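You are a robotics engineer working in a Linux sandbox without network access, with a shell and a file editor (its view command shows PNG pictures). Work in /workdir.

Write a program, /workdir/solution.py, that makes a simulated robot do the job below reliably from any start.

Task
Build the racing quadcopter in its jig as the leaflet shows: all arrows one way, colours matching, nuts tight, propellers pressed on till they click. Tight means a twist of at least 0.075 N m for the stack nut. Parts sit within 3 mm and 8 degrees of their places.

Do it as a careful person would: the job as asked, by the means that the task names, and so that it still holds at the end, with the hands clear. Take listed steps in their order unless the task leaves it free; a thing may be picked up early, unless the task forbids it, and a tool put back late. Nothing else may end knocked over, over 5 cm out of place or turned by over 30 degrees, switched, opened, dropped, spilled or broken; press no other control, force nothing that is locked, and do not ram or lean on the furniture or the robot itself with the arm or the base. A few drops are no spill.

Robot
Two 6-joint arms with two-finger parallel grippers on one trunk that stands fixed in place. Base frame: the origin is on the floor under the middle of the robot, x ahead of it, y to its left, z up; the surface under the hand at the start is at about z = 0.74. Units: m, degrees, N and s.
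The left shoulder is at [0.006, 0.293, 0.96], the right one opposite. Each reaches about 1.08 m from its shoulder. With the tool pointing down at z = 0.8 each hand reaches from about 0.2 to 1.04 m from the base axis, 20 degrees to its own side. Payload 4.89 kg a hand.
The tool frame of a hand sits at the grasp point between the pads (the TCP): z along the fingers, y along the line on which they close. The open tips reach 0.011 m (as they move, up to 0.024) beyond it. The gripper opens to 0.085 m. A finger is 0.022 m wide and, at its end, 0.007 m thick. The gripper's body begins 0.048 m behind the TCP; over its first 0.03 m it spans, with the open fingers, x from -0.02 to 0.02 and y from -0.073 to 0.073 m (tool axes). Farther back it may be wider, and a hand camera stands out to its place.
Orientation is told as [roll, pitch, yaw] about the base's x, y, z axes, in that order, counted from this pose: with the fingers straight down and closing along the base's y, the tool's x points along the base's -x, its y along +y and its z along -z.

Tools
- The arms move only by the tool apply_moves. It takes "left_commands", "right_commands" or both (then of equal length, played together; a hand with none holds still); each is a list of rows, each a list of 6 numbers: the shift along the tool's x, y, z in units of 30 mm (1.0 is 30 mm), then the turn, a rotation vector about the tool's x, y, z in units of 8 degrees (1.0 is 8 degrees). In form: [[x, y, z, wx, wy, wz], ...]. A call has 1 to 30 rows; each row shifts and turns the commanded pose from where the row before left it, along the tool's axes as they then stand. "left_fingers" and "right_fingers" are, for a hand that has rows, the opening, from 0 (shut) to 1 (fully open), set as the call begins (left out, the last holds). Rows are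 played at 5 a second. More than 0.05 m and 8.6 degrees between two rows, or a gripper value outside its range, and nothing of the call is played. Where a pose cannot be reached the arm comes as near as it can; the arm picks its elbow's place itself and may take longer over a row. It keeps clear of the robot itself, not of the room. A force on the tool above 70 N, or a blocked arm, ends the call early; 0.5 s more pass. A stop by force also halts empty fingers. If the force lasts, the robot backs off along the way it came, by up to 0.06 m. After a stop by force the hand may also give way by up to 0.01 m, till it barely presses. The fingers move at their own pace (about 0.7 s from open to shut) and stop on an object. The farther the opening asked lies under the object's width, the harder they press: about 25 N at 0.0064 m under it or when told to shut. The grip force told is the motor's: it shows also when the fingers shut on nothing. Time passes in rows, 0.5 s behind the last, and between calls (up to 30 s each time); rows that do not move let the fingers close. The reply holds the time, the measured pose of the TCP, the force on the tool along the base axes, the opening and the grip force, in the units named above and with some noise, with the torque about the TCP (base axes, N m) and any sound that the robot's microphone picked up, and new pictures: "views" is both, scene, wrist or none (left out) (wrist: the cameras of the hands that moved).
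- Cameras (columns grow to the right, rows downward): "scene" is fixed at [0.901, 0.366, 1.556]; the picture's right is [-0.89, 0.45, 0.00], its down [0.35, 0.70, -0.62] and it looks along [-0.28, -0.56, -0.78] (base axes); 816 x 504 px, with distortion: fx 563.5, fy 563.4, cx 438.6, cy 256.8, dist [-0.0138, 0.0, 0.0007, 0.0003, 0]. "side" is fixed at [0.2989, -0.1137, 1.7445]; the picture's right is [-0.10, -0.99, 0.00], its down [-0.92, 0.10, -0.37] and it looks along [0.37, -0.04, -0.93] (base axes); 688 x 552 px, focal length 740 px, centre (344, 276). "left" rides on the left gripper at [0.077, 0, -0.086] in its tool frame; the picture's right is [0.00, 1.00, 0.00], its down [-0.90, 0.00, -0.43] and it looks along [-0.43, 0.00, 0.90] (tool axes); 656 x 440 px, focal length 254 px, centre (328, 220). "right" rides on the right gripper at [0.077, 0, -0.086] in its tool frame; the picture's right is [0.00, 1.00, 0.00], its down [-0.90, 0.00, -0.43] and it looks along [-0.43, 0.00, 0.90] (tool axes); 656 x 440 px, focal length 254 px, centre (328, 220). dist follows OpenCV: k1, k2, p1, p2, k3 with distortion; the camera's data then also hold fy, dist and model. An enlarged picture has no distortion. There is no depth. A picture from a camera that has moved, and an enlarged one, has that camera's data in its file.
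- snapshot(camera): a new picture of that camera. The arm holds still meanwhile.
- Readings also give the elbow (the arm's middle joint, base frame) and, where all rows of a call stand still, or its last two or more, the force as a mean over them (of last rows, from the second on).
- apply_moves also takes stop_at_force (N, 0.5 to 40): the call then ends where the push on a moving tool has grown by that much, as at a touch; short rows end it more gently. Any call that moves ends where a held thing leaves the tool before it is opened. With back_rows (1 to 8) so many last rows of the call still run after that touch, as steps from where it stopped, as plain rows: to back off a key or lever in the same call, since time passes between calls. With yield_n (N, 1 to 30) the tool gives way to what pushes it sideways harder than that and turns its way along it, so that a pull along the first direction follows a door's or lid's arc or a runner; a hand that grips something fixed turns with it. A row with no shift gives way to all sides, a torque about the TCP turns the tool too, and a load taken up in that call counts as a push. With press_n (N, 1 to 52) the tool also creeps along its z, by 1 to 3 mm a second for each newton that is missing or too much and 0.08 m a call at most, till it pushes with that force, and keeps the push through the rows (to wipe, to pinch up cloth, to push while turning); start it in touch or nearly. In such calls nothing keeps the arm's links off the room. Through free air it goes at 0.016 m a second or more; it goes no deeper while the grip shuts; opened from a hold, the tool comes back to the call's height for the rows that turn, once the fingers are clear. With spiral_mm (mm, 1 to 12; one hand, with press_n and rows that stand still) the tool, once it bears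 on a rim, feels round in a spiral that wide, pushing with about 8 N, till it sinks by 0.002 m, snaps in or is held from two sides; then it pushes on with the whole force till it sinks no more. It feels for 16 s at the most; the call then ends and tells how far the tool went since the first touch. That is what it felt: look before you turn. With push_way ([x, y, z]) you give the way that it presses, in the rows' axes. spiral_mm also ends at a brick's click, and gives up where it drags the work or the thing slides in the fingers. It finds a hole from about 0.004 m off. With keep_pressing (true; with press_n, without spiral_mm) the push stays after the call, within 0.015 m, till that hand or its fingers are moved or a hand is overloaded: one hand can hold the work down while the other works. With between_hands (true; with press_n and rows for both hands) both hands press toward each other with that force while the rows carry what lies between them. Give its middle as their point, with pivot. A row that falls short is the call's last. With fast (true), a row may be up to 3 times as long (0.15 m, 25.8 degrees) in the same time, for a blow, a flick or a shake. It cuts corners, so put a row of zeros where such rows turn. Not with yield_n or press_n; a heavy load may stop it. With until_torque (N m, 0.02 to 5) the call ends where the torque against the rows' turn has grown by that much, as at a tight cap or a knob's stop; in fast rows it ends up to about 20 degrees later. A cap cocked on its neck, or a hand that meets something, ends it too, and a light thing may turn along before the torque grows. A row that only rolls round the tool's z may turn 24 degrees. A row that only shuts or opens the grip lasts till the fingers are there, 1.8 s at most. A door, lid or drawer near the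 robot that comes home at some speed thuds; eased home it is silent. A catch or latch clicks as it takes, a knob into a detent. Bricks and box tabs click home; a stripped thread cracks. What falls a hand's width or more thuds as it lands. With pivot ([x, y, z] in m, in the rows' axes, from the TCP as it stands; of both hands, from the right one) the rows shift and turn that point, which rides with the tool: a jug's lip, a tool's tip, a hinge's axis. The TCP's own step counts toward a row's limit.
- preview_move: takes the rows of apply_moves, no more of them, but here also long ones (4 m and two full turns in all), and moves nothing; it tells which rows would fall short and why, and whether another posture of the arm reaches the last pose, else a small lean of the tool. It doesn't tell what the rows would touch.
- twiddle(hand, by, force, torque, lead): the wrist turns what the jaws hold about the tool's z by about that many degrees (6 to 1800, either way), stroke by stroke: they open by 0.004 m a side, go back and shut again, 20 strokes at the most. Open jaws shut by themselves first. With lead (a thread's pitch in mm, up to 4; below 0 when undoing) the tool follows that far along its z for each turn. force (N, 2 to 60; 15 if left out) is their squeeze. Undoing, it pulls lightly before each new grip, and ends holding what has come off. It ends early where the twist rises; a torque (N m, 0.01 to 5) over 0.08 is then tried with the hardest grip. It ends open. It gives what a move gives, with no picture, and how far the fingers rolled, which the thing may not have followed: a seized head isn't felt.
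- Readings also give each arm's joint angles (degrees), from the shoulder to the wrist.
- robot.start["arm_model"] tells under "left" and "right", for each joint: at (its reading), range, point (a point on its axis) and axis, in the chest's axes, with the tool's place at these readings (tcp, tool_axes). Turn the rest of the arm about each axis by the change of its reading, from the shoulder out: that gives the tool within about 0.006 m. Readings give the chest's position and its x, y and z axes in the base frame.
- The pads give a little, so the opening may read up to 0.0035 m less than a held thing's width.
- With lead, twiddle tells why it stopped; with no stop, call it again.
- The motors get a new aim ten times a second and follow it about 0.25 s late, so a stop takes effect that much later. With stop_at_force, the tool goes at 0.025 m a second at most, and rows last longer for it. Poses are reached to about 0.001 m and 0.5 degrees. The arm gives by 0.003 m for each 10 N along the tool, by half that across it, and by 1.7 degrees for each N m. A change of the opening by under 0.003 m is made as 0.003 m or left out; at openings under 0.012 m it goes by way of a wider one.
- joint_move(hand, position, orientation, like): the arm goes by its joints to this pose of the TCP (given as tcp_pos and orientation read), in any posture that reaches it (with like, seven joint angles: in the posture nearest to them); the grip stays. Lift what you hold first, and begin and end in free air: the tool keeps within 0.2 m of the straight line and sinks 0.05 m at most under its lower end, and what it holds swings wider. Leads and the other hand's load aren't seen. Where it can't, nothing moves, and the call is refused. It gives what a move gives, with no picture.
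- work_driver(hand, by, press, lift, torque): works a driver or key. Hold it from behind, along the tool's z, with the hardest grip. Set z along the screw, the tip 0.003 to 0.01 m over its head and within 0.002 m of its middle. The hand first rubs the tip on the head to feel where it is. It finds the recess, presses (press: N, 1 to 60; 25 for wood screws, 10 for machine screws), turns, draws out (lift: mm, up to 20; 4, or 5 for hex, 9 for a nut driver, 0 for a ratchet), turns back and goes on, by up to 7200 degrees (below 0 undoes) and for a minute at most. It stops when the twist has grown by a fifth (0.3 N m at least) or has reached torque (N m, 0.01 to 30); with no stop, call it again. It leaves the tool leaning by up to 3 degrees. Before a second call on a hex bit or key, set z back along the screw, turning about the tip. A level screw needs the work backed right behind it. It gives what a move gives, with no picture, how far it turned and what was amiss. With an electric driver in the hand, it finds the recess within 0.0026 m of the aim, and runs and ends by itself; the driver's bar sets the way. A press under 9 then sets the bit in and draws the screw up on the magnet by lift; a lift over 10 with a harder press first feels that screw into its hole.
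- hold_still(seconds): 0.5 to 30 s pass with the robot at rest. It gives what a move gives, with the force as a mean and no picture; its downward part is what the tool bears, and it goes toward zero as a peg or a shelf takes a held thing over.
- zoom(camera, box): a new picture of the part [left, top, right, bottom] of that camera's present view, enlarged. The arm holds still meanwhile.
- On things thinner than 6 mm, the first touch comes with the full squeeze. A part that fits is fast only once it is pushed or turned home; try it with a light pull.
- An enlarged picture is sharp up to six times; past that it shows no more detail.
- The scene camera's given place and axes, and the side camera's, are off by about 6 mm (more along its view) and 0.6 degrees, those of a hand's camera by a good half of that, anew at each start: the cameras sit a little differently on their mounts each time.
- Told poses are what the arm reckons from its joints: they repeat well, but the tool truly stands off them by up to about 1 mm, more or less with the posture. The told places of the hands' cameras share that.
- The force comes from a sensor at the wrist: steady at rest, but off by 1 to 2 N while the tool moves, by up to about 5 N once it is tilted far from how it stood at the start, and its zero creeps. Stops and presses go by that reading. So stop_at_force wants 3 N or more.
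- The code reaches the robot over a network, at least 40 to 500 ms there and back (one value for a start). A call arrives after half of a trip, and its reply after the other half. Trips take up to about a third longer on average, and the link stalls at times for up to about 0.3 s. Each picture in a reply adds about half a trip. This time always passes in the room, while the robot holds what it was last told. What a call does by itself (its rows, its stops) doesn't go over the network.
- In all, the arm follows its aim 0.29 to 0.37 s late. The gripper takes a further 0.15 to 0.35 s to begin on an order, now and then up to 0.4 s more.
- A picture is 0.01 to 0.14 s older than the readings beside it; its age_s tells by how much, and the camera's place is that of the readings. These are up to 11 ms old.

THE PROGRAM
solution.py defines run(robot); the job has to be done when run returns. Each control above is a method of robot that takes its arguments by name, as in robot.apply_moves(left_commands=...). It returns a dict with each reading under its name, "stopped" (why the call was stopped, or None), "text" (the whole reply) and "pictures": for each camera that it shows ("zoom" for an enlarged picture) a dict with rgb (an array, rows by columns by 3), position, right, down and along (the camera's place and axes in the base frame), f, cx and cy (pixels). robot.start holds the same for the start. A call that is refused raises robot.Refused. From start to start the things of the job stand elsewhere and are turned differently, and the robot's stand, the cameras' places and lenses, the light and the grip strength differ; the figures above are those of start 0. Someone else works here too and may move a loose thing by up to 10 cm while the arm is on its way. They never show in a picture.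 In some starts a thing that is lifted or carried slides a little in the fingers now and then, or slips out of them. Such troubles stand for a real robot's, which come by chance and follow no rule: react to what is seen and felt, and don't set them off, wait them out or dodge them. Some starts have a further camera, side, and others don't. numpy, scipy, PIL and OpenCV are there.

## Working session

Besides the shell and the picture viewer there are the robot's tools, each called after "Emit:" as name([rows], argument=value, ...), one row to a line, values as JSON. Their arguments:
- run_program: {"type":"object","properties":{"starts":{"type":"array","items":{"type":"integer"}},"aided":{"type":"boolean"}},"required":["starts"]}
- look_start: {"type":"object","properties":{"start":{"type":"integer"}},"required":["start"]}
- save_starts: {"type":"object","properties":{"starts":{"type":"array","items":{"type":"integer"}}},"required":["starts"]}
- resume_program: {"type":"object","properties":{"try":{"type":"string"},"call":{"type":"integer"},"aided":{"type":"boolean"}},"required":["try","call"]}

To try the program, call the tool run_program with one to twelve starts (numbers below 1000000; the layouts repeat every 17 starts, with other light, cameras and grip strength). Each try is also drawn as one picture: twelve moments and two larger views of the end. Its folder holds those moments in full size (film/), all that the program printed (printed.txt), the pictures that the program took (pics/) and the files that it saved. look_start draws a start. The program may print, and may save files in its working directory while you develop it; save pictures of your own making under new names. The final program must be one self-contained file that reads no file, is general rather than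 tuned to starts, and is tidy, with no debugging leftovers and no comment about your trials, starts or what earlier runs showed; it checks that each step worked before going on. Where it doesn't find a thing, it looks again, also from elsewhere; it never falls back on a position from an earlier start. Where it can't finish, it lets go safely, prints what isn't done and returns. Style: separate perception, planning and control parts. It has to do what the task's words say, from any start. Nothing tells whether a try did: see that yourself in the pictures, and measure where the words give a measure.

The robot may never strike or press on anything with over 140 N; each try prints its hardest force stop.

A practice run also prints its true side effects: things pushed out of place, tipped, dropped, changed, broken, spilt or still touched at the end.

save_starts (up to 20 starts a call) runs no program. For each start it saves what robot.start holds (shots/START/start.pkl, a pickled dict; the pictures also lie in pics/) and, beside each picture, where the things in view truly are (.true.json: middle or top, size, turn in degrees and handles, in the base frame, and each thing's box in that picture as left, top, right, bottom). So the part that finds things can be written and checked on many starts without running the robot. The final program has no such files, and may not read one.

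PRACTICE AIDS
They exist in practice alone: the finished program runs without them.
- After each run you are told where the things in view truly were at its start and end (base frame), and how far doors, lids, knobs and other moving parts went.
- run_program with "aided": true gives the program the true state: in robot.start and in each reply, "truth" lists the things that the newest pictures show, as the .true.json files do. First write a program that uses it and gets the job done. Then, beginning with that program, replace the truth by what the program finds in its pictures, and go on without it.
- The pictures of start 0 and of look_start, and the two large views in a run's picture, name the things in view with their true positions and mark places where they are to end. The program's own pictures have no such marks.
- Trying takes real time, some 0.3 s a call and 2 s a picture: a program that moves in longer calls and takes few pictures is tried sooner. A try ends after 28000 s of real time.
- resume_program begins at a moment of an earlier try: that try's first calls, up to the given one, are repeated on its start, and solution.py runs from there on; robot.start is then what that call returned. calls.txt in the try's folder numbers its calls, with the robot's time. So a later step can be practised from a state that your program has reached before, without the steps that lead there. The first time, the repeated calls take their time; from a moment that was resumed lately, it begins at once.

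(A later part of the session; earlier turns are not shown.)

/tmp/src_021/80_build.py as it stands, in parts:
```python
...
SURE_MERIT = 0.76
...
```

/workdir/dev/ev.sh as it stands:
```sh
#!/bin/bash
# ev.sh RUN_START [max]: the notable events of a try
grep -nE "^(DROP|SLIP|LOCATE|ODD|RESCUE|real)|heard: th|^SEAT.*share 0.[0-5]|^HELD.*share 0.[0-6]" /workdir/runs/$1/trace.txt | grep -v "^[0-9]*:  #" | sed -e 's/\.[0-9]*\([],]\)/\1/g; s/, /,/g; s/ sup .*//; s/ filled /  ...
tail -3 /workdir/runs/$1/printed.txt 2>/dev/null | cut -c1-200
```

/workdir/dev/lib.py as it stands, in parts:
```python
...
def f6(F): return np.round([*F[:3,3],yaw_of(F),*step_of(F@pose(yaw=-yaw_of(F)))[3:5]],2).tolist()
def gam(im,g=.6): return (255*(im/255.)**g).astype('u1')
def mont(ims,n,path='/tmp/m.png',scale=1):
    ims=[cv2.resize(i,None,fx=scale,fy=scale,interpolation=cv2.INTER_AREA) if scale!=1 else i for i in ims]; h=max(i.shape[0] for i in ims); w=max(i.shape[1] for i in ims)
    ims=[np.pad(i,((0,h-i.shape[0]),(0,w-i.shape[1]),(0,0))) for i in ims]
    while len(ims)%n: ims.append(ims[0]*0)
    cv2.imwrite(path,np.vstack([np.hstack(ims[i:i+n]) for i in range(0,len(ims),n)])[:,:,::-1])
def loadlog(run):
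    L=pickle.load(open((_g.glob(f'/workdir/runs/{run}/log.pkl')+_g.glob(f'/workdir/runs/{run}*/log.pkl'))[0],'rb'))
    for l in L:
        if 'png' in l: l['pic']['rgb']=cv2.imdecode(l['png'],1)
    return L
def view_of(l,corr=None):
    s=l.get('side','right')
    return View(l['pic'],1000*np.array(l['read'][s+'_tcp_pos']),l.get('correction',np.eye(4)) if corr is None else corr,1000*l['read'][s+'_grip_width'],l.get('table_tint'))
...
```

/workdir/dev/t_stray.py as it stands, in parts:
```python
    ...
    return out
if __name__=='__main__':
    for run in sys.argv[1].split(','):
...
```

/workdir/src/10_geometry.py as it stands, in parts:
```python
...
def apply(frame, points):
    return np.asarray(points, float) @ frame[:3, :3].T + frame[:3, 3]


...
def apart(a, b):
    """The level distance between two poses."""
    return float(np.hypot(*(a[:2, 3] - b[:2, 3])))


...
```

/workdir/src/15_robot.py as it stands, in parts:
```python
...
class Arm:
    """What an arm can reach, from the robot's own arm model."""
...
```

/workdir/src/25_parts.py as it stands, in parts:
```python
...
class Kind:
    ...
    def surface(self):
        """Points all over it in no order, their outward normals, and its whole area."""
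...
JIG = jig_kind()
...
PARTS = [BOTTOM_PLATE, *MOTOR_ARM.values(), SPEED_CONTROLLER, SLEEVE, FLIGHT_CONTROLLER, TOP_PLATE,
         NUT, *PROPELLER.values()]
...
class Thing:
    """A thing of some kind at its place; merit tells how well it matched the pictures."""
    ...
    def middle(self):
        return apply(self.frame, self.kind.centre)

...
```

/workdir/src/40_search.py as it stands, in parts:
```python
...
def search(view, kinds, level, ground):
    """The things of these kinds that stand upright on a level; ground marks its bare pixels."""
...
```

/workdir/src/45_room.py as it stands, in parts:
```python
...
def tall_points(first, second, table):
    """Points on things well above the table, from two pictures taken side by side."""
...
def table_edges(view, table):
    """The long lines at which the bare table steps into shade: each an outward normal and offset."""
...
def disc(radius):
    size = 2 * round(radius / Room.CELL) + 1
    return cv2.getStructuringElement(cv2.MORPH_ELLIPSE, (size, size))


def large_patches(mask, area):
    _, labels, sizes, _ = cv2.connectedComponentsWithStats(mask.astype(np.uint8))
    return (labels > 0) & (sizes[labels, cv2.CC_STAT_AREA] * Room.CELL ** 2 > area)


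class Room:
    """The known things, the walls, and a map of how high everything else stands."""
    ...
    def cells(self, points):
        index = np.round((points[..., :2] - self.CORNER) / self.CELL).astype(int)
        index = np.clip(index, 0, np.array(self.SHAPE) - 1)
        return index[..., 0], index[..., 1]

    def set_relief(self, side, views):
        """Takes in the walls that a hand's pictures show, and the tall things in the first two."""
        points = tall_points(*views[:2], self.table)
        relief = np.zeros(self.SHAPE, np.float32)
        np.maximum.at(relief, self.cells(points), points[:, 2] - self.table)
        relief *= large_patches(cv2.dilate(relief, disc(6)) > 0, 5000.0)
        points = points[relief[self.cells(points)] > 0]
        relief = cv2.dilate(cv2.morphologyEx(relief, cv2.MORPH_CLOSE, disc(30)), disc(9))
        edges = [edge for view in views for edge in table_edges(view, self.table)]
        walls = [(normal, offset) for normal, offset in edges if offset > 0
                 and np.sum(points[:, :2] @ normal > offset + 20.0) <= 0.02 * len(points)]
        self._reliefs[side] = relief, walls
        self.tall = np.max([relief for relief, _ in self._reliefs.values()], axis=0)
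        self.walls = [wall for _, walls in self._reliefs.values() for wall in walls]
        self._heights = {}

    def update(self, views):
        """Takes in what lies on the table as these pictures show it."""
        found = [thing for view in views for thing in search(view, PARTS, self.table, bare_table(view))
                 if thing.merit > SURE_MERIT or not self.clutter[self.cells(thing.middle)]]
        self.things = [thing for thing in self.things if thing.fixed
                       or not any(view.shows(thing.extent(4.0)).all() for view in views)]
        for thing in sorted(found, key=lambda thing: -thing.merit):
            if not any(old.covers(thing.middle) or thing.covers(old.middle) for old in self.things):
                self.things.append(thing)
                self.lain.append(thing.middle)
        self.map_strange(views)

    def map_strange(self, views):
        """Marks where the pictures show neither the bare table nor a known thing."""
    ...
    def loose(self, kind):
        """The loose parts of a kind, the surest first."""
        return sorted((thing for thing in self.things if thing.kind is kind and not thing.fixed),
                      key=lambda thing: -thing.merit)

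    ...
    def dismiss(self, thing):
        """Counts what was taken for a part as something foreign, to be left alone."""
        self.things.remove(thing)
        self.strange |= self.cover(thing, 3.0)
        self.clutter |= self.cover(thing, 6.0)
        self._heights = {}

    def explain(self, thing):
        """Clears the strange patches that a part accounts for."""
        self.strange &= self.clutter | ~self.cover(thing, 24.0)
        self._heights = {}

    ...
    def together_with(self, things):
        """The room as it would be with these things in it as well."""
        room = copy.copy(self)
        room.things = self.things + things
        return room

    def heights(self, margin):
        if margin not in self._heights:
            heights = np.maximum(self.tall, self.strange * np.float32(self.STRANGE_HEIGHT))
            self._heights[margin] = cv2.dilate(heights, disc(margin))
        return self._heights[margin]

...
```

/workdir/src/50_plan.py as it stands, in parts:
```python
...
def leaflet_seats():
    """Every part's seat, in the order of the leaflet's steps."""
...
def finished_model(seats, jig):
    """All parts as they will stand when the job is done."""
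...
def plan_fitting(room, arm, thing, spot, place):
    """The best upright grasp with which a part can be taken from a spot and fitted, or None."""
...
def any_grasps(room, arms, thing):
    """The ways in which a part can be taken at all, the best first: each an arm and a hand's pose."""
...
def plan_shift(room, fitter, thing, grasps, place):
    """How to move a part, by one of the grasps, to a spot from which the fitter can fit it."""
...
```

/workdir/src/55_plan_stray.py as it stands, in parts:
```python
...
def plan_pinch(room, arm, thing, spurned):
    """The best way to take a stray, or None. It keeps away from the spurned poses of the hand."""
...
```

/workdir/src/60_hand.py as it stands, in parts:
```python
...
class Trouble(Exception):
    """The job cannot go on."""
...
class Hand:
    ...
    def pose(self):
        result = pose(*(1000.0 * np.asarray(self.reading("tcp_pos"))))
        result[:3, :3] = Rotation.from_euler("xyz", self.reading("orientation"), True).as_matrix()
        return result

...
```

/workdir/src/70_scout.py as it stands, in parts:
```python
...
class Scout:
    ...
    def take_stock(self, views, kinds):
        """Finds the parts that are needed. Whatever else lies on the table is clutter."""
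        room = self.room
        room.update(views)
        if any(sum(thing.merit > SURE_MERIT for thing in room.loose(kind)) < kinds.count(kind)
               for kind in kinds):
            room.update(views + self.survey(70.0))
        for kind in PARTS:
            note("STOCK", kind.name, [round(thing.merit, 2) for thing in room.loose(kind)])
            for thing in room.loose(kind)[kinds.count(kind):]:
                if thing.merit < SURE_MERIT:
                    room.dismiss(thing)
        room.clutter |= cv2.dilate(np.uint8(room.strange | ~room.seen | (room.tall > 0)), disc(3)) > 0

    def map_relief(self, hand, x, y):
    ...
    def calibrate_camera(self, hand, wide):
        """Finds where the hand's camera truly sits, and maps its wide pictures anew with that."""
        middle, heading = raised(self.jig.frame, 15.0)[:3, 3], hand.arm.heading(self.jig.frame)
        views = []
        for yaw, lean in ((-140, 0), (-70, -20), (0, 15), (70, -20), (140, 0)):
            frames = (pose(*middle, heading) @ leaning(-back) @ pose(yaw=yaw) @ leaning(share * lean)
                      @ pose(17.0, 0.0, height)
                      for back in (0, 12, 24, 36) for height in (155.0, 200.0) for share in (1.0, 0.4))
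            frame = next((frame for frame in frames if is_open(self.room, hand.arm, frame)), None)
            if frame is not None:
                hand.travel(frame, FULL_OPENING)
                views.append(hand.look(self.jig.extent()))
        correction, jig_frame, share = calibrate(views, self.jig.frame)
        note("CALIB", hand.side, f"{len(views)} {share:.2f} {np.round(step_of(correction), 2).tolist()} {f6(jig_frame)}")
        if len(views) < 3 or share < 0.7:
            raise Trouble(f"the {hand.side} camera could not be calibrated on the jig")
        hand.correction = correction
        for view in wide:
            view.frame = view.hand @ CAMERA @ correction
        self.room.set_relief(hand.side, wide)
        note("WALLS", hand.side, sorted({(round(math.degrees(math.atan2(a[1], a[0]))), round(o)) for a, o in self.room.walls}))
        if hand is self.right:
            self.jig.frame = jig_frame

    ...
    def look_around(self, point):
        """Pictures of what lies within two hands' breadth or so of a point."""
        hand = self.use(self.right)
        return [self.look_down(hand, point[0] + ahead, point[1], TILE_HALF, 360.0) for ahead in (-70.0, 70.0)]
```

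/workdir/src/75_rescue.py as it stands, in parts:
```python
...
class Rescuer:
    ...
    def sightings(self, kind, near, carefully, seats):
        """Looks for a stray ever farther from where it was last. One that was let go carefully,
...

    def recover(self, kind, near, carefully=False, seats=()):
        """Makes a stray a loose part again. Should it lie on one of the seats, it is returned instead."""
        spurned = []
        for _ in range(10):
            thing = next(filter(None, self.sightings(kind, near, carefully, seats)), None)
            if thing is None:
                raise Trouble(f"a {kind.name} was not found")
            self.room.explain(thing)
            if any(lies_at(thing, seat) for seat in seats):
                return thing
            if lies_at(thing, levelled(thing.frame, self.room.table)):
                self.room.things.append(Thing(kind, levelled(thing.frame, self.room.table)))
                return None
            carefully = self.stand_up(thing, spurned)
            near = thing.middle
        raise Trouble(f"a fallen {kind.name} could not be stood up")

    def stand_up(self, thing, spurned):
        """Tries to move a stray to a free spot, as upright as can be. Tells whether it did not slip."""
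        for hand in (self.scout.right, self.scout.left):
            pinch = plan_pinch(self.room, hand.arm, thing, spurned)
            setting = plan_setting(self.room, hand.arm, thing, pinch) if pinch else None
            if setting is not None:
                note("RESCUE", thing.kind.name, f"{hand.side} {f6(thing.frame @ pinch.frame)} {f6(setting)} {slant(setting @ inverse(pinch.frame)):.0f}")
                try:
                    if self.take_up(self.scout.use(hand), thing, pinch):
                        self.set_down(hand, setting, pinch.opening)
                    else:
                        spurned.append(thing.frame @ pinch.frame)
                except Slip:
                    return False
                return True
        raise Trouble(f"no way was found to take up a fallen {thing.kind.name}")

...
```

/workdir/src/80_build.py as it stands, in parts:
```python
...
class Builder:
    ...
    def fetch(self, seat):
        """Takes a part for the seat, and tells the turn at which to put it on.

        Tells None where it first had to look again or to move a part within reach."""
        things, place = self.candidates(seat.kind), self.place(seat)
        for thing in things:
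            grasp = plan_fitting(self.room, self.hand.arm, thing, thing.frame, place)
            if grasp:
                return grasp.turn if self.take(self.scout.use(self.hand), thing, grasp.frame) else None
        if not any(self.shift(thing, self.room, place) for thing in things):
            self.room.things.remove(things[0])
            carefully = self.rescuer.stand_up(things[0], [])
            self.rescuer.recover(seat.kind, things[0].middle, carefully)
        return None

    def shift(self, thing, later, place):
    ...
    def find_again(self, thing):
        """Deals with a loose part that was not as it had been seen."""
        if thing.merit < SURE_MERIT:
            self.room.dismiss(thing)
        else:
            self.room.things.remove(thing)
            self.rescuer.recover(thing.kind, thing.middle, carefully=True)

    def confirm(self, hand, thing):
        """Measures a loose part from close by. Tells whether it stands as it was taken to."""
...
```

```bash
cd /workdir; for s in 18 21 22 23; do echo == $s; dev/ev.sh 025_start$s 45 | grep -v ODD | cut -c1-112; done; tail -22 runs/025_start18/trace.txt | cut -c1-150 | grep -v "^  #"
```

```text
== 18
98:real 184
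Stopped, because no way was found to take up a fallen bottom plate. Not fitted: bottom plate, red motor arm, blu
== 21
108:DROP bottom plate 1.00
110:SLIP bottom plate [664,-181,786,-102,-0,-0]
118:LOCATE bottom plate [720,-200,760,-161,13,12] tilt 18 e 0.67 f 0.96 b 0.12 s 0.82
120:RESCUE bottom plate left [679,-224,796,-167,23,-26] [793,22,770,134,-28,-27] 0
143:LOCATE bottom plate [829,-14,738,134,0,0] tilt 0 e 0.82 f 1.28 b 0.00 s 0.86
158:SLIP bottom plate [664,-181,780,-102,-0,0]
166:LOCATE bottom plate [664,-181,761,-103,0,0] tilt 1 e 0.86 f 0.76 b 0.10 s 0.89
185:DROP red motor arm 1.00
187:SLIP red motor arm [663,-182,836,-58,-0,-0]
195:LOCATE red motor arm [628,-164,784,-36,-65,70] tilt 96 e 0.25 f 0.49 b 0.13 s 0.80
197:RESCUE red motor arm right [720,-225,778,-137,-20,16] [453,49,767,33,-37,56] 2
214:LOCATE red motor arm [645,-190,780,-80,-67,140] tilt 156 e -0.30 f -0.82 b 0.22 s 0.22
227:LOCATE red motor arm [539,-74,738,129,0,-0] tilt 0 e 0.44 f 1.17 b 0.00 s 0.85
299:SLIP red motor arm [937,42,787,-170,0,-0]
308:LOCATE red motor arm [667,-172,815,-116,163,12] tilt 164 e -0.35 f -0.91 b 0.24 s 0.26
321:LOCATE red motor arm [928,4,741,-32,-64,-153] tilt 166 e 0.02 f 0.86 b 0.00 s 0.62
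329:LOCATE red motor arm [1074,-101,764,-31,-127,72] tilt 147 e -0.34 f 0.95 b 0.00 s 0.23
337:LOCATE red motor arm [1003,417,844,1,-19,130] tilt 132 e -0.06 f 0.11 b 0.00 s 0.49
380:LOCATE red motor arm [930,10,738,170,0,-0] tilt 0 e 0.51 f 1.10 b 0.00 s 0.89
393:DROP red motor arm 1.00
395:SLIP red motor arm [664,-181,837,123,0,-0]
403:LOCATE red motor arm [716,-129,757,98,11,-90] tilt 91 e 0.31 f 0.53 b 0.01 s 0.85
405:RESCUE red motor arm right [678,-22,767,7,1,-21] [528,64,765,101,-66,-14] 2
425:LOCATE red motor arm [639,74,739,-167,-0,-0] tilt 0 e 0.47 f 1.17 b 0.00 s 0.87
587:LOCATE spacer sleeve [670,8,739,-73,0,-0] tilt 1 e 0.61 f 0.78 b 0.00 s 0.97
670:DROP spacer sleeve 0.60
672:SLIP spacer sleeve [723,-198,820,1,-0,-0]
680:LOCATE spacer sleeve [741,-216,761,-134,-168,-55] tilt 178 e 0.60 f 0.57 b 0.04 s 0.95
682:RESCUE spacer sleeve right [738,-214,775,141,-3,-7] [810,-48,766,17,0,0] 10
702:LOCATE spacer sleeve [810,-47,750,-151,163,75] tilt 180 e 0.63 f 0.83 b 0.00 s 0.98
742:DROP flight controller 0.98
744:SLIP flight controller [664,-181,828,-102,0,0]
752:LOCATE flight controller [662,-279,748,-126,0,-0] tilt 1 e 0.40 f 0.74 b 0.14 s 0.93
754:RESCUE flight controller right [662,-280,776,-126,0,-0] [666,-408,767,-11,0,0] 0
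774:LOCATE flight controller [666,-407,739,-11,0,0] tilt 0 e 0.42 f 1.48 b 0.00 s 0.93
843:DROP stack nut 0.61
845:SLIP stack nut [694,-156,824,-9,-0,-0]
853:LOCATE stack nut [709,-108,749,-50,-6,4] tilt 8 e 0.43 f 1.02 b 0.02 s 0.95
855:RESCUE stack nut right [710,-100,775,-80,-6,4] [733,-31,766,20,0,0] 0
875:LOCATE stack nut [736,-30,740,-103,-2,-1] tilt 3 e 0.43 f 0.98 b 0.00 s 0.98
1063:DROP blue propeller 0.54
Stopped, because no way was found to take up a fallen red propeller. Not fitted: red propeller, blue propeller.
== 22
108:DROP bottom plate 0.46
110:SLIP bottom plate [787,-252,787,-105,-0,-0]
118:LOCATE bottom plate [893,-250,739,-149,0,0] tilt 1 e 0.30 f 0.22 b 0.33 s 0.90
131:SLIP bottom plate [894,-250,786,-148,0,0]
139:LOCATE bottom plate [893,-250,740,-148,0,0] tilt 0 e 0.31 f 0.23 b 0.34 s 0.89
208:DROP blue motor arm 1.00
210:SLIP blue motor arm [714,-281,836,-148,0,0]
218:LOCATE blue motor arm [738,-256,775,-154,1,-12] tilt 13 e 0.09 f 0.70 b 0.15 s 0.66
266:LOCATE blue motor arm [262,-445,782,-163,123,-121] tilt 173 e -0.25 f 0.61 b 0.00 s 0.32
274:LOCATE blue motor arm [319,-255,759,65,-39,-123] tilt 130 e -0.37 f 0.42 b 0.00 s 0.24
282:LOCATE blue motor arm [311,-279,751,-98,-169,25] tilt 172 e -0.32 f 0.41 b 0.00 s 0.29
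290:LOCATE blue motor arm [1259,566,782,-162,-144,-55] tilt 155 e -0.05 f 0.08 b 0.00 s 0.50
298:LOCATE blue motor arm [735,-253,786,-153,4,-17] tilt 18 e 0.37 f 0.67 b 0.16 s 0.83
300:RESCUE blue motor arm right [637,-301,783,-154,-4,0] [700,2,770,23,7,-18] 0
320:LOCATE blue motor arm [604,-39,739,23,0,-0] tilt 0 e 0.48 f 1.18 b 0.00 s 0.88
403:DROP blue motor arm 0.26
405:SLIP blue motor arm [641,-120,788,26,0,-0]
413:LOCATE blue motor arm [899,-188,827,-8,-15,159] tilt 160 e -0.17 f -0.69 b 0.27 s 0.25
426:LOCATE blue motor arm [636,-65,744,54,-48,-79] tilt 94 e 0.31 f 0.68 b 0.00 s 0.84
428:RESCUE blue motor arm right [671,40,769,-31,-3,-13] [640,20,768,136,-46,-49] 12
448:LOCATE blue motor arm [727,91,738,-127,-0,0] tilt 0 e 0.52 f 1.14 b 0.00 s 0.90
507:DROP speed controller 1.00
509:SLIP speed controller [714,-280,828,-103,-0,0]
517:LOCATE speed controller [803,-304,756,107,41,-174] tilt 179 e 0.29 f 1.19 b 0.04 s 0.98
519:RESCUE speed controller right [804,-308,769,99,39,7] [694,-60,765,-49,51,43] 72
539:LOCATE speed controller [697,-65,740,-49,-0,-0] tilt 0 e 0.56 f 1.35 b 0.00 s 0.98
772:DROP stack nut 0.30
774:SLIP stack nut [696,-381,788,5,-0,-0]
782:LOCATE stack nut [692,-444,740,-116,2,7] tilt 8 e 0.39 f 0.79 b 0.19 s 0.92
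848:LOCATE stack nut [689,-295,807,110,3,4] tilt 6 e 0.39 f 1.06 b 0.15 s 0.92
945:DROP blue propeller 0.79
947:SLIP blue propeller [608,-365,805,122,0,-0]
955:LOCATE blue propeller [585,-406,740,120,-0,0] tilt 1 e 0.52 f 1.04 b 0.00 s 0.99
1046:real 3233
== 23
108:DROP bottom plate 0.94
110:SLIP bottom plate [664,-181,786,-102,-0,0]
118:LOCATE bottom plate [677,-173,766,-92,3,-8] tilt 9 e 0.75 f 0.79 b 0.11 s 0.84
120:RESCUE bottom plate right [670,-214,795,-92,3,-8] [827,0,771,19,0,0] 0
140:LOCATE bottom plate [789,-12,738,20,0,0] tilt 1 e 0.74 f 1.26 b 0.00 s 0.84
179:LOCATE red motor arm [395,144,738,59,0,0] tilt 0 e 0.47 f 1.16 b 0.00 s 0.87
219:DROP blue motor arm 0.53
221:SLIP blue motor arm [564,12,792,-46,-0,0]
229:LOCATE blue motor arm [581,-17,767,-11,-0,13] tilt 14 e 0.36 f 0.61 b 0.08 s 0.83
231:RESCUE blue motor arm right [690,-40,772,-176,-0,3] [521,201,773,42,-8,8] 2
251:LOCATE blue motor arm [617,250,738,-152,-0,-0] tilt 1 e 0.51 f 1.16 b 0.00 s 0.90
408:DROP spacer sleeve 0.70
410:SLIP spacer sleeve [545,-33,775,0,-0,-0]
418:LOCATE spacer sleeve [552,-27,745,28,2,-88] tilt 89 e 0.49 f -0.03 b 0.19 s 0.89
420:RESCUE spacer sleeve right [539,-29,765,1,3,1] [547,0,762,58,-54,33] 26
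440:LOCATE spacer sleeve [542,-8,739,-172,-0,-0] tilt 1 e 0.61 f 0.75 b 0.00 s 0.97
506:DROP spacer sleeve 0.76
508:SLIP spacer sleeve [604,114,775,0,0,-0]
516:LOCATE spacer sleeve [645,-156,777,-102,14,15] tilt 21 e 0.02 f -0.67 b 0.60 s 0.62
529:LOCATE spacer sleeve [604,114,752,164,18,177] tilt 178 e 0.49 f 0.72 b 0.00 s 0.92
683:DROP stack nut 1.00
685:SLIP stack nut [679,-204,828,2,0,-0]
693:LOCATE stack nut [649,-207,794,-19,87,-20] tilt 90 e 0.27 f 0.77 b 0.46 s 0.89
695:RESCUE stack nut right [642,-228,810,78,17,-12] [658,-380,762,-38,39,50] 6
715:LOCATE stack nut [648,-372,739,21,-1,0] tilt 1 e 0.44 f 1.05 b 0.00 s 0.97
876:DROP red propeller 0.44
878:SLIP red propeller [647,-296,797,53,-0,-0]
886:LOCATE red propeller [617,-318,751,-131,-158,71] tilt 174 e 0.70 f 1.30 b 0.00 s 0.97
888:RESCUE red propeller right [615,-327,765,83,44,-7] [629,-404,788,-40,49,57] 64
908:LOCATE red propeller [675,-386,738,-55,-0,0] tilt 0 e 0.63 f 1.31 b 0.00 s 1.00
979:DROP red propeller 0.26
981:SLIP red propeller [507,-232,807,39,-0,0]
989:LOCATE red propeller [508,-226,755,83,-6,136] tilt 137 e -0.04 f -0.02 b 0.00 s 0.30
1002:LOCATE red propeller [488,-261,738,52,0,0] tilt 0 e 0.62 f 1.31 b 0.00 s 0.99
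1047:DROP blue propeller 0.52
1049:SLIP blue propeller [773,-294,811,141,-0,-0]
1057:LOCATE blue propeller [779,-350,739,147,1,-1] tilt 2 e 0.52 f 1.00 b 0.00 s 0.97
1090:real 3118
STOCK bottom plate [0.89]
STOCK red motor arm [0.92, 0.87]
STOCK blue motor arm [0.85, 0.83]
STOCK speed controller [0.97]
STOCK spacer sleeve [1.0, 0.98, 0.96, 0.9, 0.73, 0.65]
STOCK flight controller [0.95]
STOCK top plate [0.85]
STOCK stack nut [0.97, 0.92, 0.83, 0.82]
STOCK red propeller [0.97, 0.95]
STOCK blue propeller [0.99, 0.9]
PLAN bottom plate 0
real 184
```

```bash
cd /workdir && dev/ev.sh 025_start21 80 | tail -14 | cut -c1-120; cat >> dev/lib.py <<'E'
import gzip
KINDS={k.name:k for k in PARTS+[JIG]}
def room_of(d):
    r=Room(d['table']); r.things=[Thing(KINDS[n],f,m,t,fx) for n,f,m,t,fx in d['things']]
    r.tall,r.strange,r.seen,r.walls,r.lain=d['tall'],d['strange'],d['seen'],d['walls'],d['lain']; r.clutter=d.get('clutter',np.zeros(Room.SHAPE,bool)); return r
def cases(run): return pickle.load(gzip.open(f'/workdir/runs/{run}/cases.pkl.gz'))
def arms_of(p): return [Arm(p['model'][s],p['chest']) for s in ('right','left')]
def room_map(room,mid,half,extra=(),k=6):
    im=np.zeros((*Room.SHAPE,3),'u1'); im[room.seen]=60; im[room.strange]=(200,60,200); t=room.tall>0; im[t]=np.stack([np.clip(room.tall[t]*1.2,0,255)]*2+[0*room.tall[t]],1)
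    i,j=room.cells(np.array(mid)); n=int(half/3); im=cv2.resize(np.pad(im,((n,n),(n,n),(0,0)))[i:i+2*n,j:j+2*n],None,fx=k,fy=k,interpolation=cv2.INTER_NEAREST)
    o=Room.CORNER+3*(np.array([i,j])-n-.5)
    for pts,col in [(apply(t.frame,t.kind.surface[0]),(0,255,0) if t.fixed else (0,200,255)) for t in room.things]+list(extra):
        for a,b in ((pts[:,:2]-o)/3*k).astype(int):
            if 0<=a<len(im) and 0<=b<len(im): im[a,b]=col
    return im[::-1,::-1].copy()
E
cat > /tmp/a.py <<'E'
exec(open('/workdir/dev/lib.py').read())
ims=[]
for run in ('025_start18','025_start21'):
    C,P=cases(run); p=P[-1]; room=room_of(p['room']); t=Thing(KINDS[p['kind']],p['frame'])
    print(run,p['kind'],f6(t.frame),len(p['spurned']))
    ims.append(room_map(room,t.middle,150,[(apply(t.frame,t.kind.surface[0]),(255,255,255))]))
L=loadlog('025_start18'); ims.append(gam(L[0]['pic']['rgb'])); L=loadlog('025_start21'); ims.append(gam(L[C[-1]['pics'][2]]['pic']['rgb']))
mont(ims,2)
E
python3 /tmp/a.py
```

```text
752:LOCATE flight controller [662,-279,748,-126,0,-0] tilt 1 e 0.40 f 0.74 b 0.14 s 0.93
754:RESCUE flight controller right [662,-280,776,-126,0,-0] [666,-408,767,-11,0,0] 0
774:LOCATE flight controller [666,-407,739,-11,0,0] tilt 0 e 0.42 f 1.48 b 0.00 s 0.93
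843:DROP stack nut 0.61
845:SLIP stack nut [694,-156,824,-9,-0,-0]
853:LOCATE stack nut [709,-108,749,-50,-6,4] tilt 8 e 0.43 f 1.02 b 0.02 s 0.95
855:RESCUE stack nut right [710,-100,775,-80,-6,4] [733,-31,766,20,0,0] 0
875:LOCATE stack nut [736,-30,740,-103,-2,-1] tilt 3 e 0.43 f 0.98 b 0.00 s 0.98
1063:DROP blue propeller 0.54
1065:SLIP blue propeller [531,-217,805,108,-0,0]
1077:ODD blue propeller [[500,-193],[631,-332],[258,19],[258,175],[302,308],[800,296],[691,347],[742,337],[860,283],[916
1085:LOCATE blue propeller [500,-193,739,-88,0,0] tilt 1 e 0.62 f 1.27 b 0.00 s 0.99
1118:real 3092
Stopped, because no way was found to take up a fallen red propeller. Not fitted: red propeller, blue propeller.
025_start18 bottom plate [884.09, -104.7, 739.97, -95.81, 0.0, 0.0] 0
025_start21 red propeller [638.08, -297.06, 739.57, 164.07, 0.0, 0.0] 0
```

View /tmp/m.png

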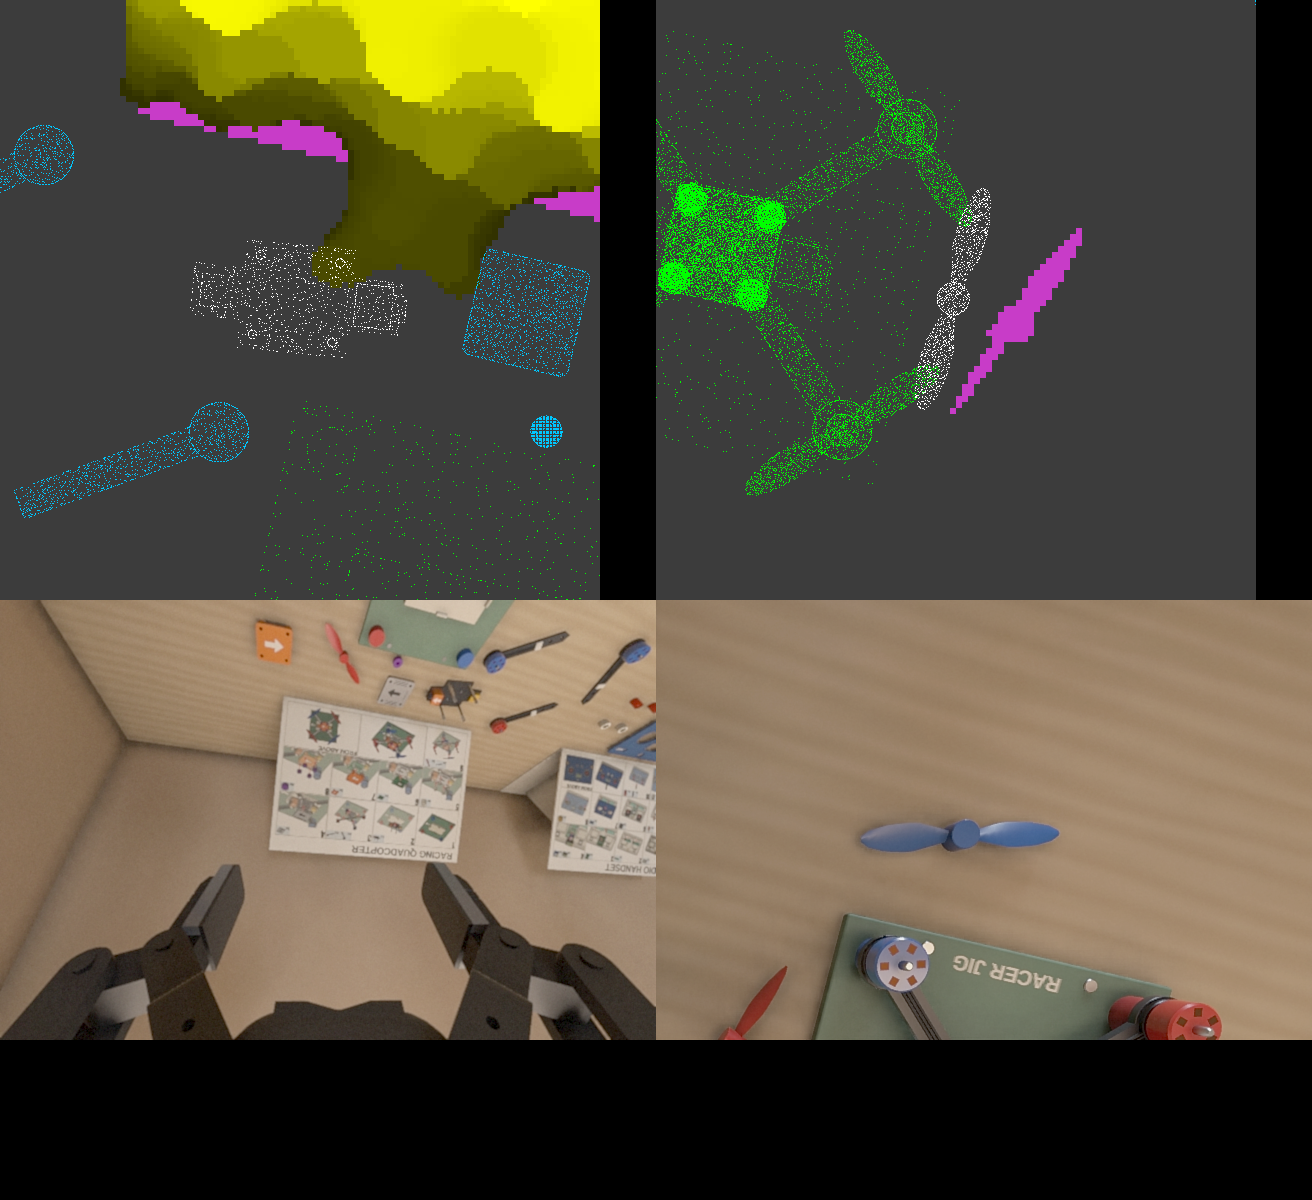

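```bash
cd /workdir && ls dev; ls runs | sed 's/_start.*//' | uniq -c | tr '\n' ' '; cat dev/t_plan.py 2>/dev/null | head -50; cat src/40_search.py
```

```text
build.py
dv.py
e1.py
e10.py
e11.py
e12.py
e2.py
e3.py
e4.py
e5.py
e6.py
e7.py
e8.py
e9.py
ev.sh
ex.py
exp_base.py
g1.py
g2.py
g3.py
jigP.pkl
lib.py
t_plan.py
t_search.py
t_stray.py
tr.sh
trace.py
x_cases.py
x_drop.py
x_ids.py
x_pile.py
x_survey.py
      1 002       1 003       1 004       1 005       1 006       1 007       1 008       1 009       1 010       1 011       1 012       1 013       1 014       1 015      12 016       4 017       3 018       4 019       6 020       4 021       6 022       4 023       4 024       4 025 """Planner check on the run-016 surveys (leaflet taken as a wedge beside the jig)."""
exec(open('/workdir/dev/lib.py').read())
import multiprocessing as mp, os
cv2.setNumThreads(1)
def prep(n):
    L=loadlog(f'016_start{n}'); V=[view_of(l) for l in L]
    tr,tl=commonest_tint(V[:6]),commonest_tint(V[11:14])
    for i,v in enumerate(V): v.table_tint=tr if i<11 else tl
    J=search(V[8],[JIG],740.,bare_table(V[8]))[0]
    cr,Jr,sr=calibrate(V[6:11],J.frame); cl,Jl,sl=calibrate(V[14:19],Jr)
    V=[view_of(l,cr if i<11 else cl) for i,l in enumerate(L)]
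    for i,v in enumerate(V): v.table_tint=tr if i<11 else tl
    room=Room(740.); J.frame=Jr; J.fixed=True; room.things.append(J)
    if n in (3,7,11):
        W=[view_of(l) for l in loadlog(f'018_start{n}')]
        for w in W: w.table_tint=commonest_tint([w])
        for a in (0,2,10): room.add_relief(W[a],W[a+1])
    else:
        nrm=np.array([math.cos(math.radians(-103)),math.sin(math.radians(-103))]); room.walls.append((nrm,Jr[:2,3]@nrm+553))
    room.update([V[i] for i in (0,1,2,3,4,5,11,12,13)])
    s=pickle.load(open(f'/workdir/shots/{n}/start.pkl','rb'))
    return room,J,[Arm(s['arm_model'][k],s['chest position']) for k in('right','left')]
def picture(room):
    im=np.zeros((*room.SHAPE,3),'u1'); im[room.seen]=60; im[room.strange]=(200,60,60); m=room.tall>0; im[m]=np.stack([room.tall[m]*0,room.tall[m],255-room.tall[m]*.5],1).clip(0,255)
    P=np.dstack([room.places,np.full(room.SHAPE,740.)])
    for t in room.things:
        loc=apply(inverse(t.frame),P)
        for s in t.kind.solids: im[beside(s,loc)<=0]=(255,255,255) if t.merit>.75 else (255,255,0)
    for nrm,off in room.walls: im[np.abs(room.places@nrm-off)<3]=(255,0,255)
    return im[70:420,100:570][::-1,::-1].copy()
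def one(n):
    room,J,arms=prep(n); im=picture(room); seats=leaflet_seats(); fitted={}; out=f'{n}:'; t0=time.time()
    model=finished_model(seats,J)
    for t in [t for t in room.things if not t.fixed]:
        last=max(i for i,s in enumerate(seats) if s.kind is t.kind); later=room.together_with(model[:last])
        if apart(t.frame,J.frame)<220 and t.merit>.76 and not any_grasps(later,arms[:1],t):
            sh=plan_shift(later,arms[0],t,any_grasps(room,arms,t),model[last].frame)
            out+=f' [early {t.kind.name} {np.round(t.middle[:2])} {"FAIL" if sh is None else np.round(sh.spot[:2,3])}]'
            if sh: t.frame=sh.spot
    for i,seat in enumerate(seats):
        place=(J if seat.carrier is None else fitted[seat.carrier]).frame@seat.frame
        things=sorted([t for t in room.things if t.kind is seat.kind and not t.fixed],key=lambda t:(t.merit<.73,apart(t.frame,J.frame)))
        things=[t for t in things if t.merit>=.73] or things
        if not things: out+=f' [{i} none]'; t=Thing(seat.kind,place); room.things.append(t); g=None
        else:
          for t in things:
            g=plan_fitting(room,arms[0],t,t.frame,place)
            if g: break
          else:
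            for t in things:
# ======================================================================================
# Perception: colours, and searching a picture for the parts
# ======================================================================================

SHADOW_TINT = np.array([0.1, -0.3])         # how far a shadow shifts the table's tint
LEAST_MERIT, SURE_MERIT = 0.55, 0.78
GREY_TINT = np.array([-0.14, 0.23])         # the tint of grey, against the table's


def tint_of(colours):
    """Red and blue against green, which hardly changes with the brightness."""
    logs = np.log(np.asarray(colours, np.float32) + 6.0)
    return logs[..., [0, 2]] - logs[..., [1]]


def commonest_tint(views):
    tints = np.concatenate([tint_of(view.blurred(1.4)[::4, ::4]).reshape(-1, 2) for view in views])
    tint = np.median(tints, axis=0)
    for width in (0.2, 0.1, 0.07, 0.07):
        tint = tints[np.linalg.norm(tints - tint, axis=1) < width].mean(0)
    return tint


def bare_table(view):
    """Which pixels show the bare table."""
    colours = view.blurred(1.4)
    tint = tint_of(colours) - view.table_tint
    shade = np.clip(tint @ SHADOW_TINT / (SHADOW_TINT @ SHADOW_TINT), 0.0, 1.0)
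    like = np.linalg.norm(tint - shade[..., None] * SHADOW_TINT, axis=-1) < 0.11
    light = np.log(colours.mean(-1) + 6.0)
    weight = like.astype(np.float32) + 1e-4
    usual = cv2.blur(light * weight, (61, 61)) / cv2.blur(weight, (61, 61))
    return like & (light - usual < 0.25) & (light - usual > -0.7)


def edge_field(view, sigma):
    """For each pixel the edge there, as a vector at twice the angle of the edge's normal."""
    colours = view.blurred(sigma)
    layers = np.dstack([np.log(colours.mean(-1) + 25.0), 0.6 * tint_of(colours + 10.0)])
    dy, dx = np.gradient(layers * sigma, axis=(0, 1))
    field = np.dstack([(dx * dx - dy * dy).sum(-1), 2 * (dx * dy).sum(-1)])
    field /= (dx * dx + dy * dy).sum(-1, keepdims=True) + 0.04 ** 2
    return cv2.GaussianBlur(field, (0, 0), sigma)


def paint_of(view, kind, frame):
    """The tint of a thing's core, against grey."""
    core, radius = core_of(kind)
    points = apply(frame, 0.85 * radius * spiral(66)[6:] + [core.x, 0.0, core.top])
    tints = tint_of(view.sample(view.project(points)))
    return np.median(tints, axis=0) - view.table_tint - GREY_TINT


def paint_error(tint, colour):
    """How far a tint lies from a paint, which a highlight may have paled."""
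    full = np.array(PAINTS[colour])
    return float(np.linalg.norm(tint - full * np.clip(tint @ full / (full @ full), 0.15, 1.0)))


def blobs(view, ground, level):
    """The largest circles that fit into what is not ground: their centres on a level, and radii."""
    height, width = ground.shape
    corners = view.on_level([(0, 0), (width, 0), (0, height), (width, height)], level)[:, :2]
    low = np.maximum(corners.min(0), view.frame[:2, 3] - 600.0)
    high = np.minimum(corners.max(0), view.frame[:2, 3] + 600.0)
    xs, ys = np.meshgrid(*(np.arange(a, b, 0.8) for a, b in zip(low, high)))
    points = np.dstack([xs, ys, np.full_like(xs, level)])
    covered = cv2.remap((~ground).astype(np.uint8), view.project(points).astype(np.float32), None,
                        cv2.INTER_NEAREST)
    count, holes, sizes, _ = cv2.connectedComponentsWithStats(1 - covered)
    covered[(sizes[:, cv2.CC_STAT_AREA] < 400)[holes]] = 1
    room = cv2.GaussianBlur(cv2.distanceTransform(covered, cv2.DIST_L2, 5) * 0.8, (0, 0), 1.0)
    peaks = (room >= cv2.dilate(room, np.ones((9, 9)))) & (room > 3.5)
    circles = []
    for radius, point in sorted(zip(room[peaks], points[peaks]), key=lambda peak: -peak[0]):
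        if all(np.linalg.norm(point - other) > 0.5 * size for other, size in circles):
            circles.append((point, float(radius)))
    return circles


def likely_frames(view, field, kind, middle, level):
    """The poses on a level, with the core near middle, at which the outline best meets edges."""
    core, radius = core_of(kind)
    edges = kind.outline.edges
    chosen = np.flatnonzero(edges.side != NEAR)
    chosen = chosen[np.linspace(0, len(chosen) - 1, min(len(chosen), 90)).astype(int)]
    points, tangents = edges.points[chosen] - [core.x, 0, 0], edges.tangents[chosen]
    stride = max(1.5, radius / 40.0)
    count = math.ceil(math.radians(kind.symmetry) * np.hypot(*points.T[:2]).max() / (2 * stride))
    yaws = np.linspace(0.0, kind.symmetry, max(count, 1), endpoint=False)
    steps = stride * np.arange(-2 - radius // 12, 3 + radius // 12)
    shifts = np.array([(x, y, 0.0) for x in steps for y in steps])
    centre = np.array([middle[0], middle[1], level])
    pixel_shifts = view.project(centre + shifts) - view.project(centre)
    scores = []
    for yaw in yaws:
        frame = inverse(view.frame) @ pose(*centre, yaw)
        pixels, normals = image_edges(view, Edges(points, tangents, None, None), frame)
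        wanted = np.stack([normals[:, 0] ** 2 - normals[:, 1] ** 2, 2 * normals.prod(1)], 1)
        seen = cv2.remap(field, (pixels + pixel_shifts[:, None]).astype(np.float32), None,
                         cv2.INTER_LINEAR)
        scores.append((seen * wanted).sum(-1).mean(-1))
    scores = np.array(scores)
    best = scores.max(1)
    peaks = np.flatnonzero((best >= np.roll(best, 1)) & (best >= np.roll(best, -1))
                           & (best > max(0.2, 0.7 * best.max())))
    return [pose(*(centre + shifts[scores[index].argmax()]), yaws[index]) @ pose(-core.x)
            for index in sorted(peaks, key=lambda index: -best[index])[:4]]


def matches(view, kind, point, size, level):
    """The ways in which a thing of this kind may make up a blob."""
    core, radius = core_of(kind)
    middle = view.on_level(view.project(point), level + (core.foot + core.top) / 2)
    tint = paint_of(view, kind, pose(middle[0] - core.x, middle[1], level))
    if not 0.75 * radius < size < 1.2 * radius + 4.0 or paint_error(tint, kind.colour) > 0.3:
        return
    field = view.field(max(1.0, radius / 60.0) * view.density(point))
    for frame in likely_frames(view, field, kind, middle, level):
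        if view.shows(apply(frame, kind.outline.edges.points)).mean() > 0.7:
            fit = refine([view], kind.outline, frame, [4, 4, 1.5, 0, 0, 4 if kind.symmetry else 0],
                         (radius / 20 + 2.5, 2.0, 1.6, 1.6), about=pose(core.x))
            tint = paint_of(view, kind, fit.frame)
            yield Thing(kind, levelled(fit.frame, level),
                        fit.share - 1.5 * paint_error(tint, kind.colour), tint)


def search(view, kinds, level, ground):
    """The things of these kinds that stand upright on a level; ground marks its bare pixels."""
    found = []
    for point, size in blobs(view, ground, level + 6.0):
        if not any(thing.covers(point) for thing in found):
            tried = [thing for kind in kinds for thing in matches(view, kind, point, size, level)]
            best = max(tried, key=lambda thing: thing.merit, default=None)
            if best is not None and best.merit > LEAST_MERIT:
                found.append(best)
    return found


def silhouettes(view, things, margin):
    """Which pixels the things cover."""
    mask = np.zeros(view.rgb.shape[:2], np.uint8)
    for thing in things:
        for corners in thing.extent(margin).reshape(-1, 8, 3):
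            if apply(inverse(view.frame), corners)[:, 2].min() > 10.0:
                cv2.fillConvexPoly(mask, cv2.convexHull(view.project(corners).astype(np.int32)), 1)
    return mask > 0
```

```bash
cd /workdir && python3 - <<'E'
def sub(f,a,b):
    s=open(f).read(); assert s.count(a)==1,(f,a,s.count(a)); open(f,'w').write(s.replace(a,b))
R='src/45_room.py'
s=open(R).read(); i=s.index('    def set_relief'); j=s.index('    def update')
s=s[:i]+'''    def set_relief(self, side, views):
        """Takes in the walls that a hand's pictures show, and the tall things in the first two."""
        points = tall_points(*views[:2], self.table)
        covered = np.zeros(self.SHAPE, np.uint8)
        covered[self.cells(points)] = 1
        points = points[large_patches(cv2.dilate(covered, disc(6)), 5000.0)[self.cells(points)]]
        edges = [edge for view in views for edge in table_edges(view, self.table)]
        walls = [(normal, offset) for normal, offset in edges if offset > 0
                 and np.sum(points[:, :2] @ normal > offset + 20.0) <= 0.02 * len(points)]
        self._reliefs[side] = points, walls
        self.walls = [wall for _, walls in self._reliefs.values() for wall in walls]
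        self.map_tall()

    def map_tall(self):
        """Maps the tall things, but for low points where only the table or a part is seen to be."""
        points = np.concatenate([points for points, _ in self._reliefs.values()])
        points = points[(self.strange | ~self.seen)[self.cells(points)] | (points[:, 2] > self.table + 90.0)]
        relief = np.zeros(self.SHAPE, np.float32)
        np.maximum.at(relief, self.cells(points), points[:, 2] - self.table)
        self.tall = cv2.dilate(cv2.morphologyEx(relief, cv2.MORPH_CLOSE, disc(30)), disc(9))
        self._heights = {}

    def mark_clutter(self):
        """Counts all that is no part by now as clutter."""
        self.map_tall()
        self.clutter |= cv2.dilate(np.uint8(self.strange | ~self.seen | (self.tall > 0)), disc(3)) > 0

'''+s[j:]
open(R,'w').write(s)
sub(R,'''    def heights(self, margin):''','''    def without_loose(self):
        """The room less the loose parts, which a finger may at need push aside."""
        room = copy.copy(self)
        room.things = [thing for thing in self.things if thing.fixed]
        room.strange = cv2.erode(np.uint8(self.strange & self.clutter), disc(3)) > 0
        room.tall, room._heights = cv2.erode(self.tall, disc(9)), {}
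        return room

    def heights(self, margin):''')
sub('src/70_scout.py','''        room.clutter |= cv2.dilate(np.uint8(room.strange | ~room.seen | (room.tall > 0)), disc(3)) > 0
''','''        room.mark_clutter()
''')
Q='src/75_rescue.py'
sub(Q,'''    def recover(self, kind, near, carefully=False, seats=()):
        """Makes a stray a loose part again. Should it lie on one of the seats, it is returned instead."""
        spurned = []
        for _ in range(10):
            thing = next(filter(None, self.sightings(kind, near, carefully, seats)), None)
            if thing is None:
                raise Trouble(f"a {kind.name} was not found")
            self.room.explain(thing)
''','''    def find(self, kind, near, carefully, seats=()):
        thing = next(filter(None, self.sightings(kind, near, carefully, seats)), None)
        if thing is None:
            raise Trouble(f"a {kind.name} was not found")
        self.room.explain(thing)
        return thing

    def recover(self, kind, near, carefully=False, seats=()):
        """Makes a stray a loose part again. Should it lie on one of the seats, it is returned instead."""
        spurned = []
        for _ in range(10):
            thing = self.find(kind, near, carefully, seats)
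''')
sub(Q,'''        for hand in (self.scout.right, self.scout.left):
            pinch = plan_pinch(self.room, hand.arm, thing, spurned)
''','''        rooms, hands = (self.room, self.room.without_loose()), (self.scout.right, self.scout.left)
        for room, hand in itertools.product(rooms, hands):
            pinch = plan_pinch(room, hand.arm, thing, spurned)
''')
B='src/80_build.py'
sub(B,'''            self.room.things.remove(things[0])
            carefully = self.rescuer.stand_up(things[0], [])
            self.rescuer.recover(seat.kind, things[0].middle, carefully)
''','''            self.room.things.remove(things[0])
            thing = self.rescuer.find(seat.kind, things[0].middle, carefully=True)
            carefully = self.rescuer.stand_up(thing, [])
            self.rescuer.recover(seat.kind, thing.middle, carefully)
''')
sub(B,'''            self.room.things.remove(thing)
            self.rescuer.recover(thing.kind, thing.middle, carefully=True)
''','''            self.room.things.remove(thing)
            self.room.map_strange(self.scout.look_around(thing.middle))
            self.rescuer.recover(thing.kind, thing.middle, carefully=True)
''')
E
cat > dev/t_plan.py <<'E'
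"""Rebuilds the room from a try's first pictures and plans every fetch."""
exec(open('/workdir/dev/lib.py').read())
import multiprocessing as mp, re, os
cv2.setNumThreads(1)
def prep(run):
    T=open(f'/workdir/runs/{run}/trace.txt').read(); L=loadlog(run)
    head=T[:T.index('STOCK')] if 'STOCK' in T else T[:T.index('CONFIRM')]
    n=head.count(' pic')-(0 if 'STOCK' in T else 1)
    jig=eval(re.search(r'CALIB right.*?\] (\[.*\])',T).group(1)); cal={s:T[:T.index('CALIB '+s)].count(' pic') for s in('right','left')}
    room=Room(jig[2]); J=Thing(JIG,pose(*jig[:4]),fixed=True); room.things.append(J); views=[]
    first_left=next(i for i,l in enumerate(L) if l['side']=='left')
    for s,a in (('right',0),('left',first_left)):
        ref=L[cal[s]]; W=[view_of(L[a+i],ref['correction']) for i in range(3)]
        for w in W: w.table_tint=ref['table_tint']
        room.set_relief(s,W)
    views=[view_of(l) for l in L[cal['right']:first_left]+L[cal['left']:n]]
    room.update(views); before=room.tall.copy(); kinds=[s.kind for s in leaflet_seats()]
    for kind in PARTS:
        for t in room.loose(kind)[kinds.count(kind):]:
            if t.merit<SURE_MERIT: room.dismiss(t)
    room.mark_clutter()
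    s=pickle.load(open(f'/workdir/shots/{int(run.split("start")[1])%17}/start.pkl','rb'))
    return room,J,[Arm(s['arm_model'][k],s['chest position']) for k in('right','left')],before
def one(run):
    room,J,arms,before=prep(run); im=room_map(room,[800,-100],330,k=2); seats=leaflet_seats(); out=f'{run}:'
    cv2.putText(im,run,(3,430),0,.6,(255,255,255),1)
    model=finished_model(seats,J)
    for t in [t for t in room.things if not t.fixed]:
        last=max(i for i,s in enumerate(seats) if s.kind is t.kind); later=room.together_with(model[:last])
        if apart(t.frame,J.frame)<220 and t.merit>SURE_MERIT and not any_grasps(later,arms[:1],t):
            sh=plan_shift(later,arms[0],t,any_grasps(room,arms,t),model[last].frame)
            out+=f' [early {t.kind.name} {"FAIL" if sh is None else ""}]'
            if sh: t.frame=sh.spot
    for seat,m in zip(seats,model):
        things=sorted(room.loose(seat.kind),key=lambda t:apart(t.frame,J.frame))
        if not things: out+=f' [NONE {seat.kind.name}]'; continue
        t=next((t for t in things if plan_fitting(room,arms[0],t,t.frame,m.frame)),None)
        if t is None:
            t=next((t for t in things if plan_shift(room,arms[0],t,any_grasps(room,arms,t),m.frame)),None); out+=' s'
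        if t is None:
            t=things[0]; room.things.remove(t); ok=[bool(plan_pinch(r,a,t,[])) for r in (room,room.without_loose()) for a in arms]; room.things.append(t)
            out+=f' [PINCH {t.kind.name} {np.round(t.middle[:2])} {ok}]'
        room.things.remove(t); room.things.append(m)
    return out,im
if __name__=='__main__':
    with mp.Pool(2) as p: R=p.map(one,sys.argv[1:],1)
    for o,_ in R: print(o)
    mont([r[1] for r in R],4,scale=.75)
E
time python3 dev/t_plan.py 025_start18 025_start21 025_start22 025_start23 023_start0 023_start2 023_start7 023_start13 022_start1 022_start3 022_start11 022_start14 022_start15 020_start16 2>&1 | tail -20
```

```text
    room,J,arms,before=prep(run); im=room_map(room,[800,-100],330,k=2); seats=leaflet_seats(); out=f'{run}:'
                       ~~~~^^^^^
  File "/workdir/dev/t_plan.py", line 7, in prep
    head=T[:T.index('STOCK')] if 'STOCK' in T else T[:T.index('CONFIRM')]
                                                      ~~~~~~~^^^^^^^^^^^
ValueError: substring not found
"""

The above exception was the direct cause of the following exception:

Traceback (most recent call last):
  File "/workdir/dev/t_plan.py", line 46, in <module>
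    with mp.Pool(2) as p: R=p.map(one,sys.argv[1:],1)
                            ~~~~~^^^^^^^^^^^^^^^^^^^^
ValueError: substring not found
real	1m53.903s
user	3m31.529s
sys	0m2.896s
```

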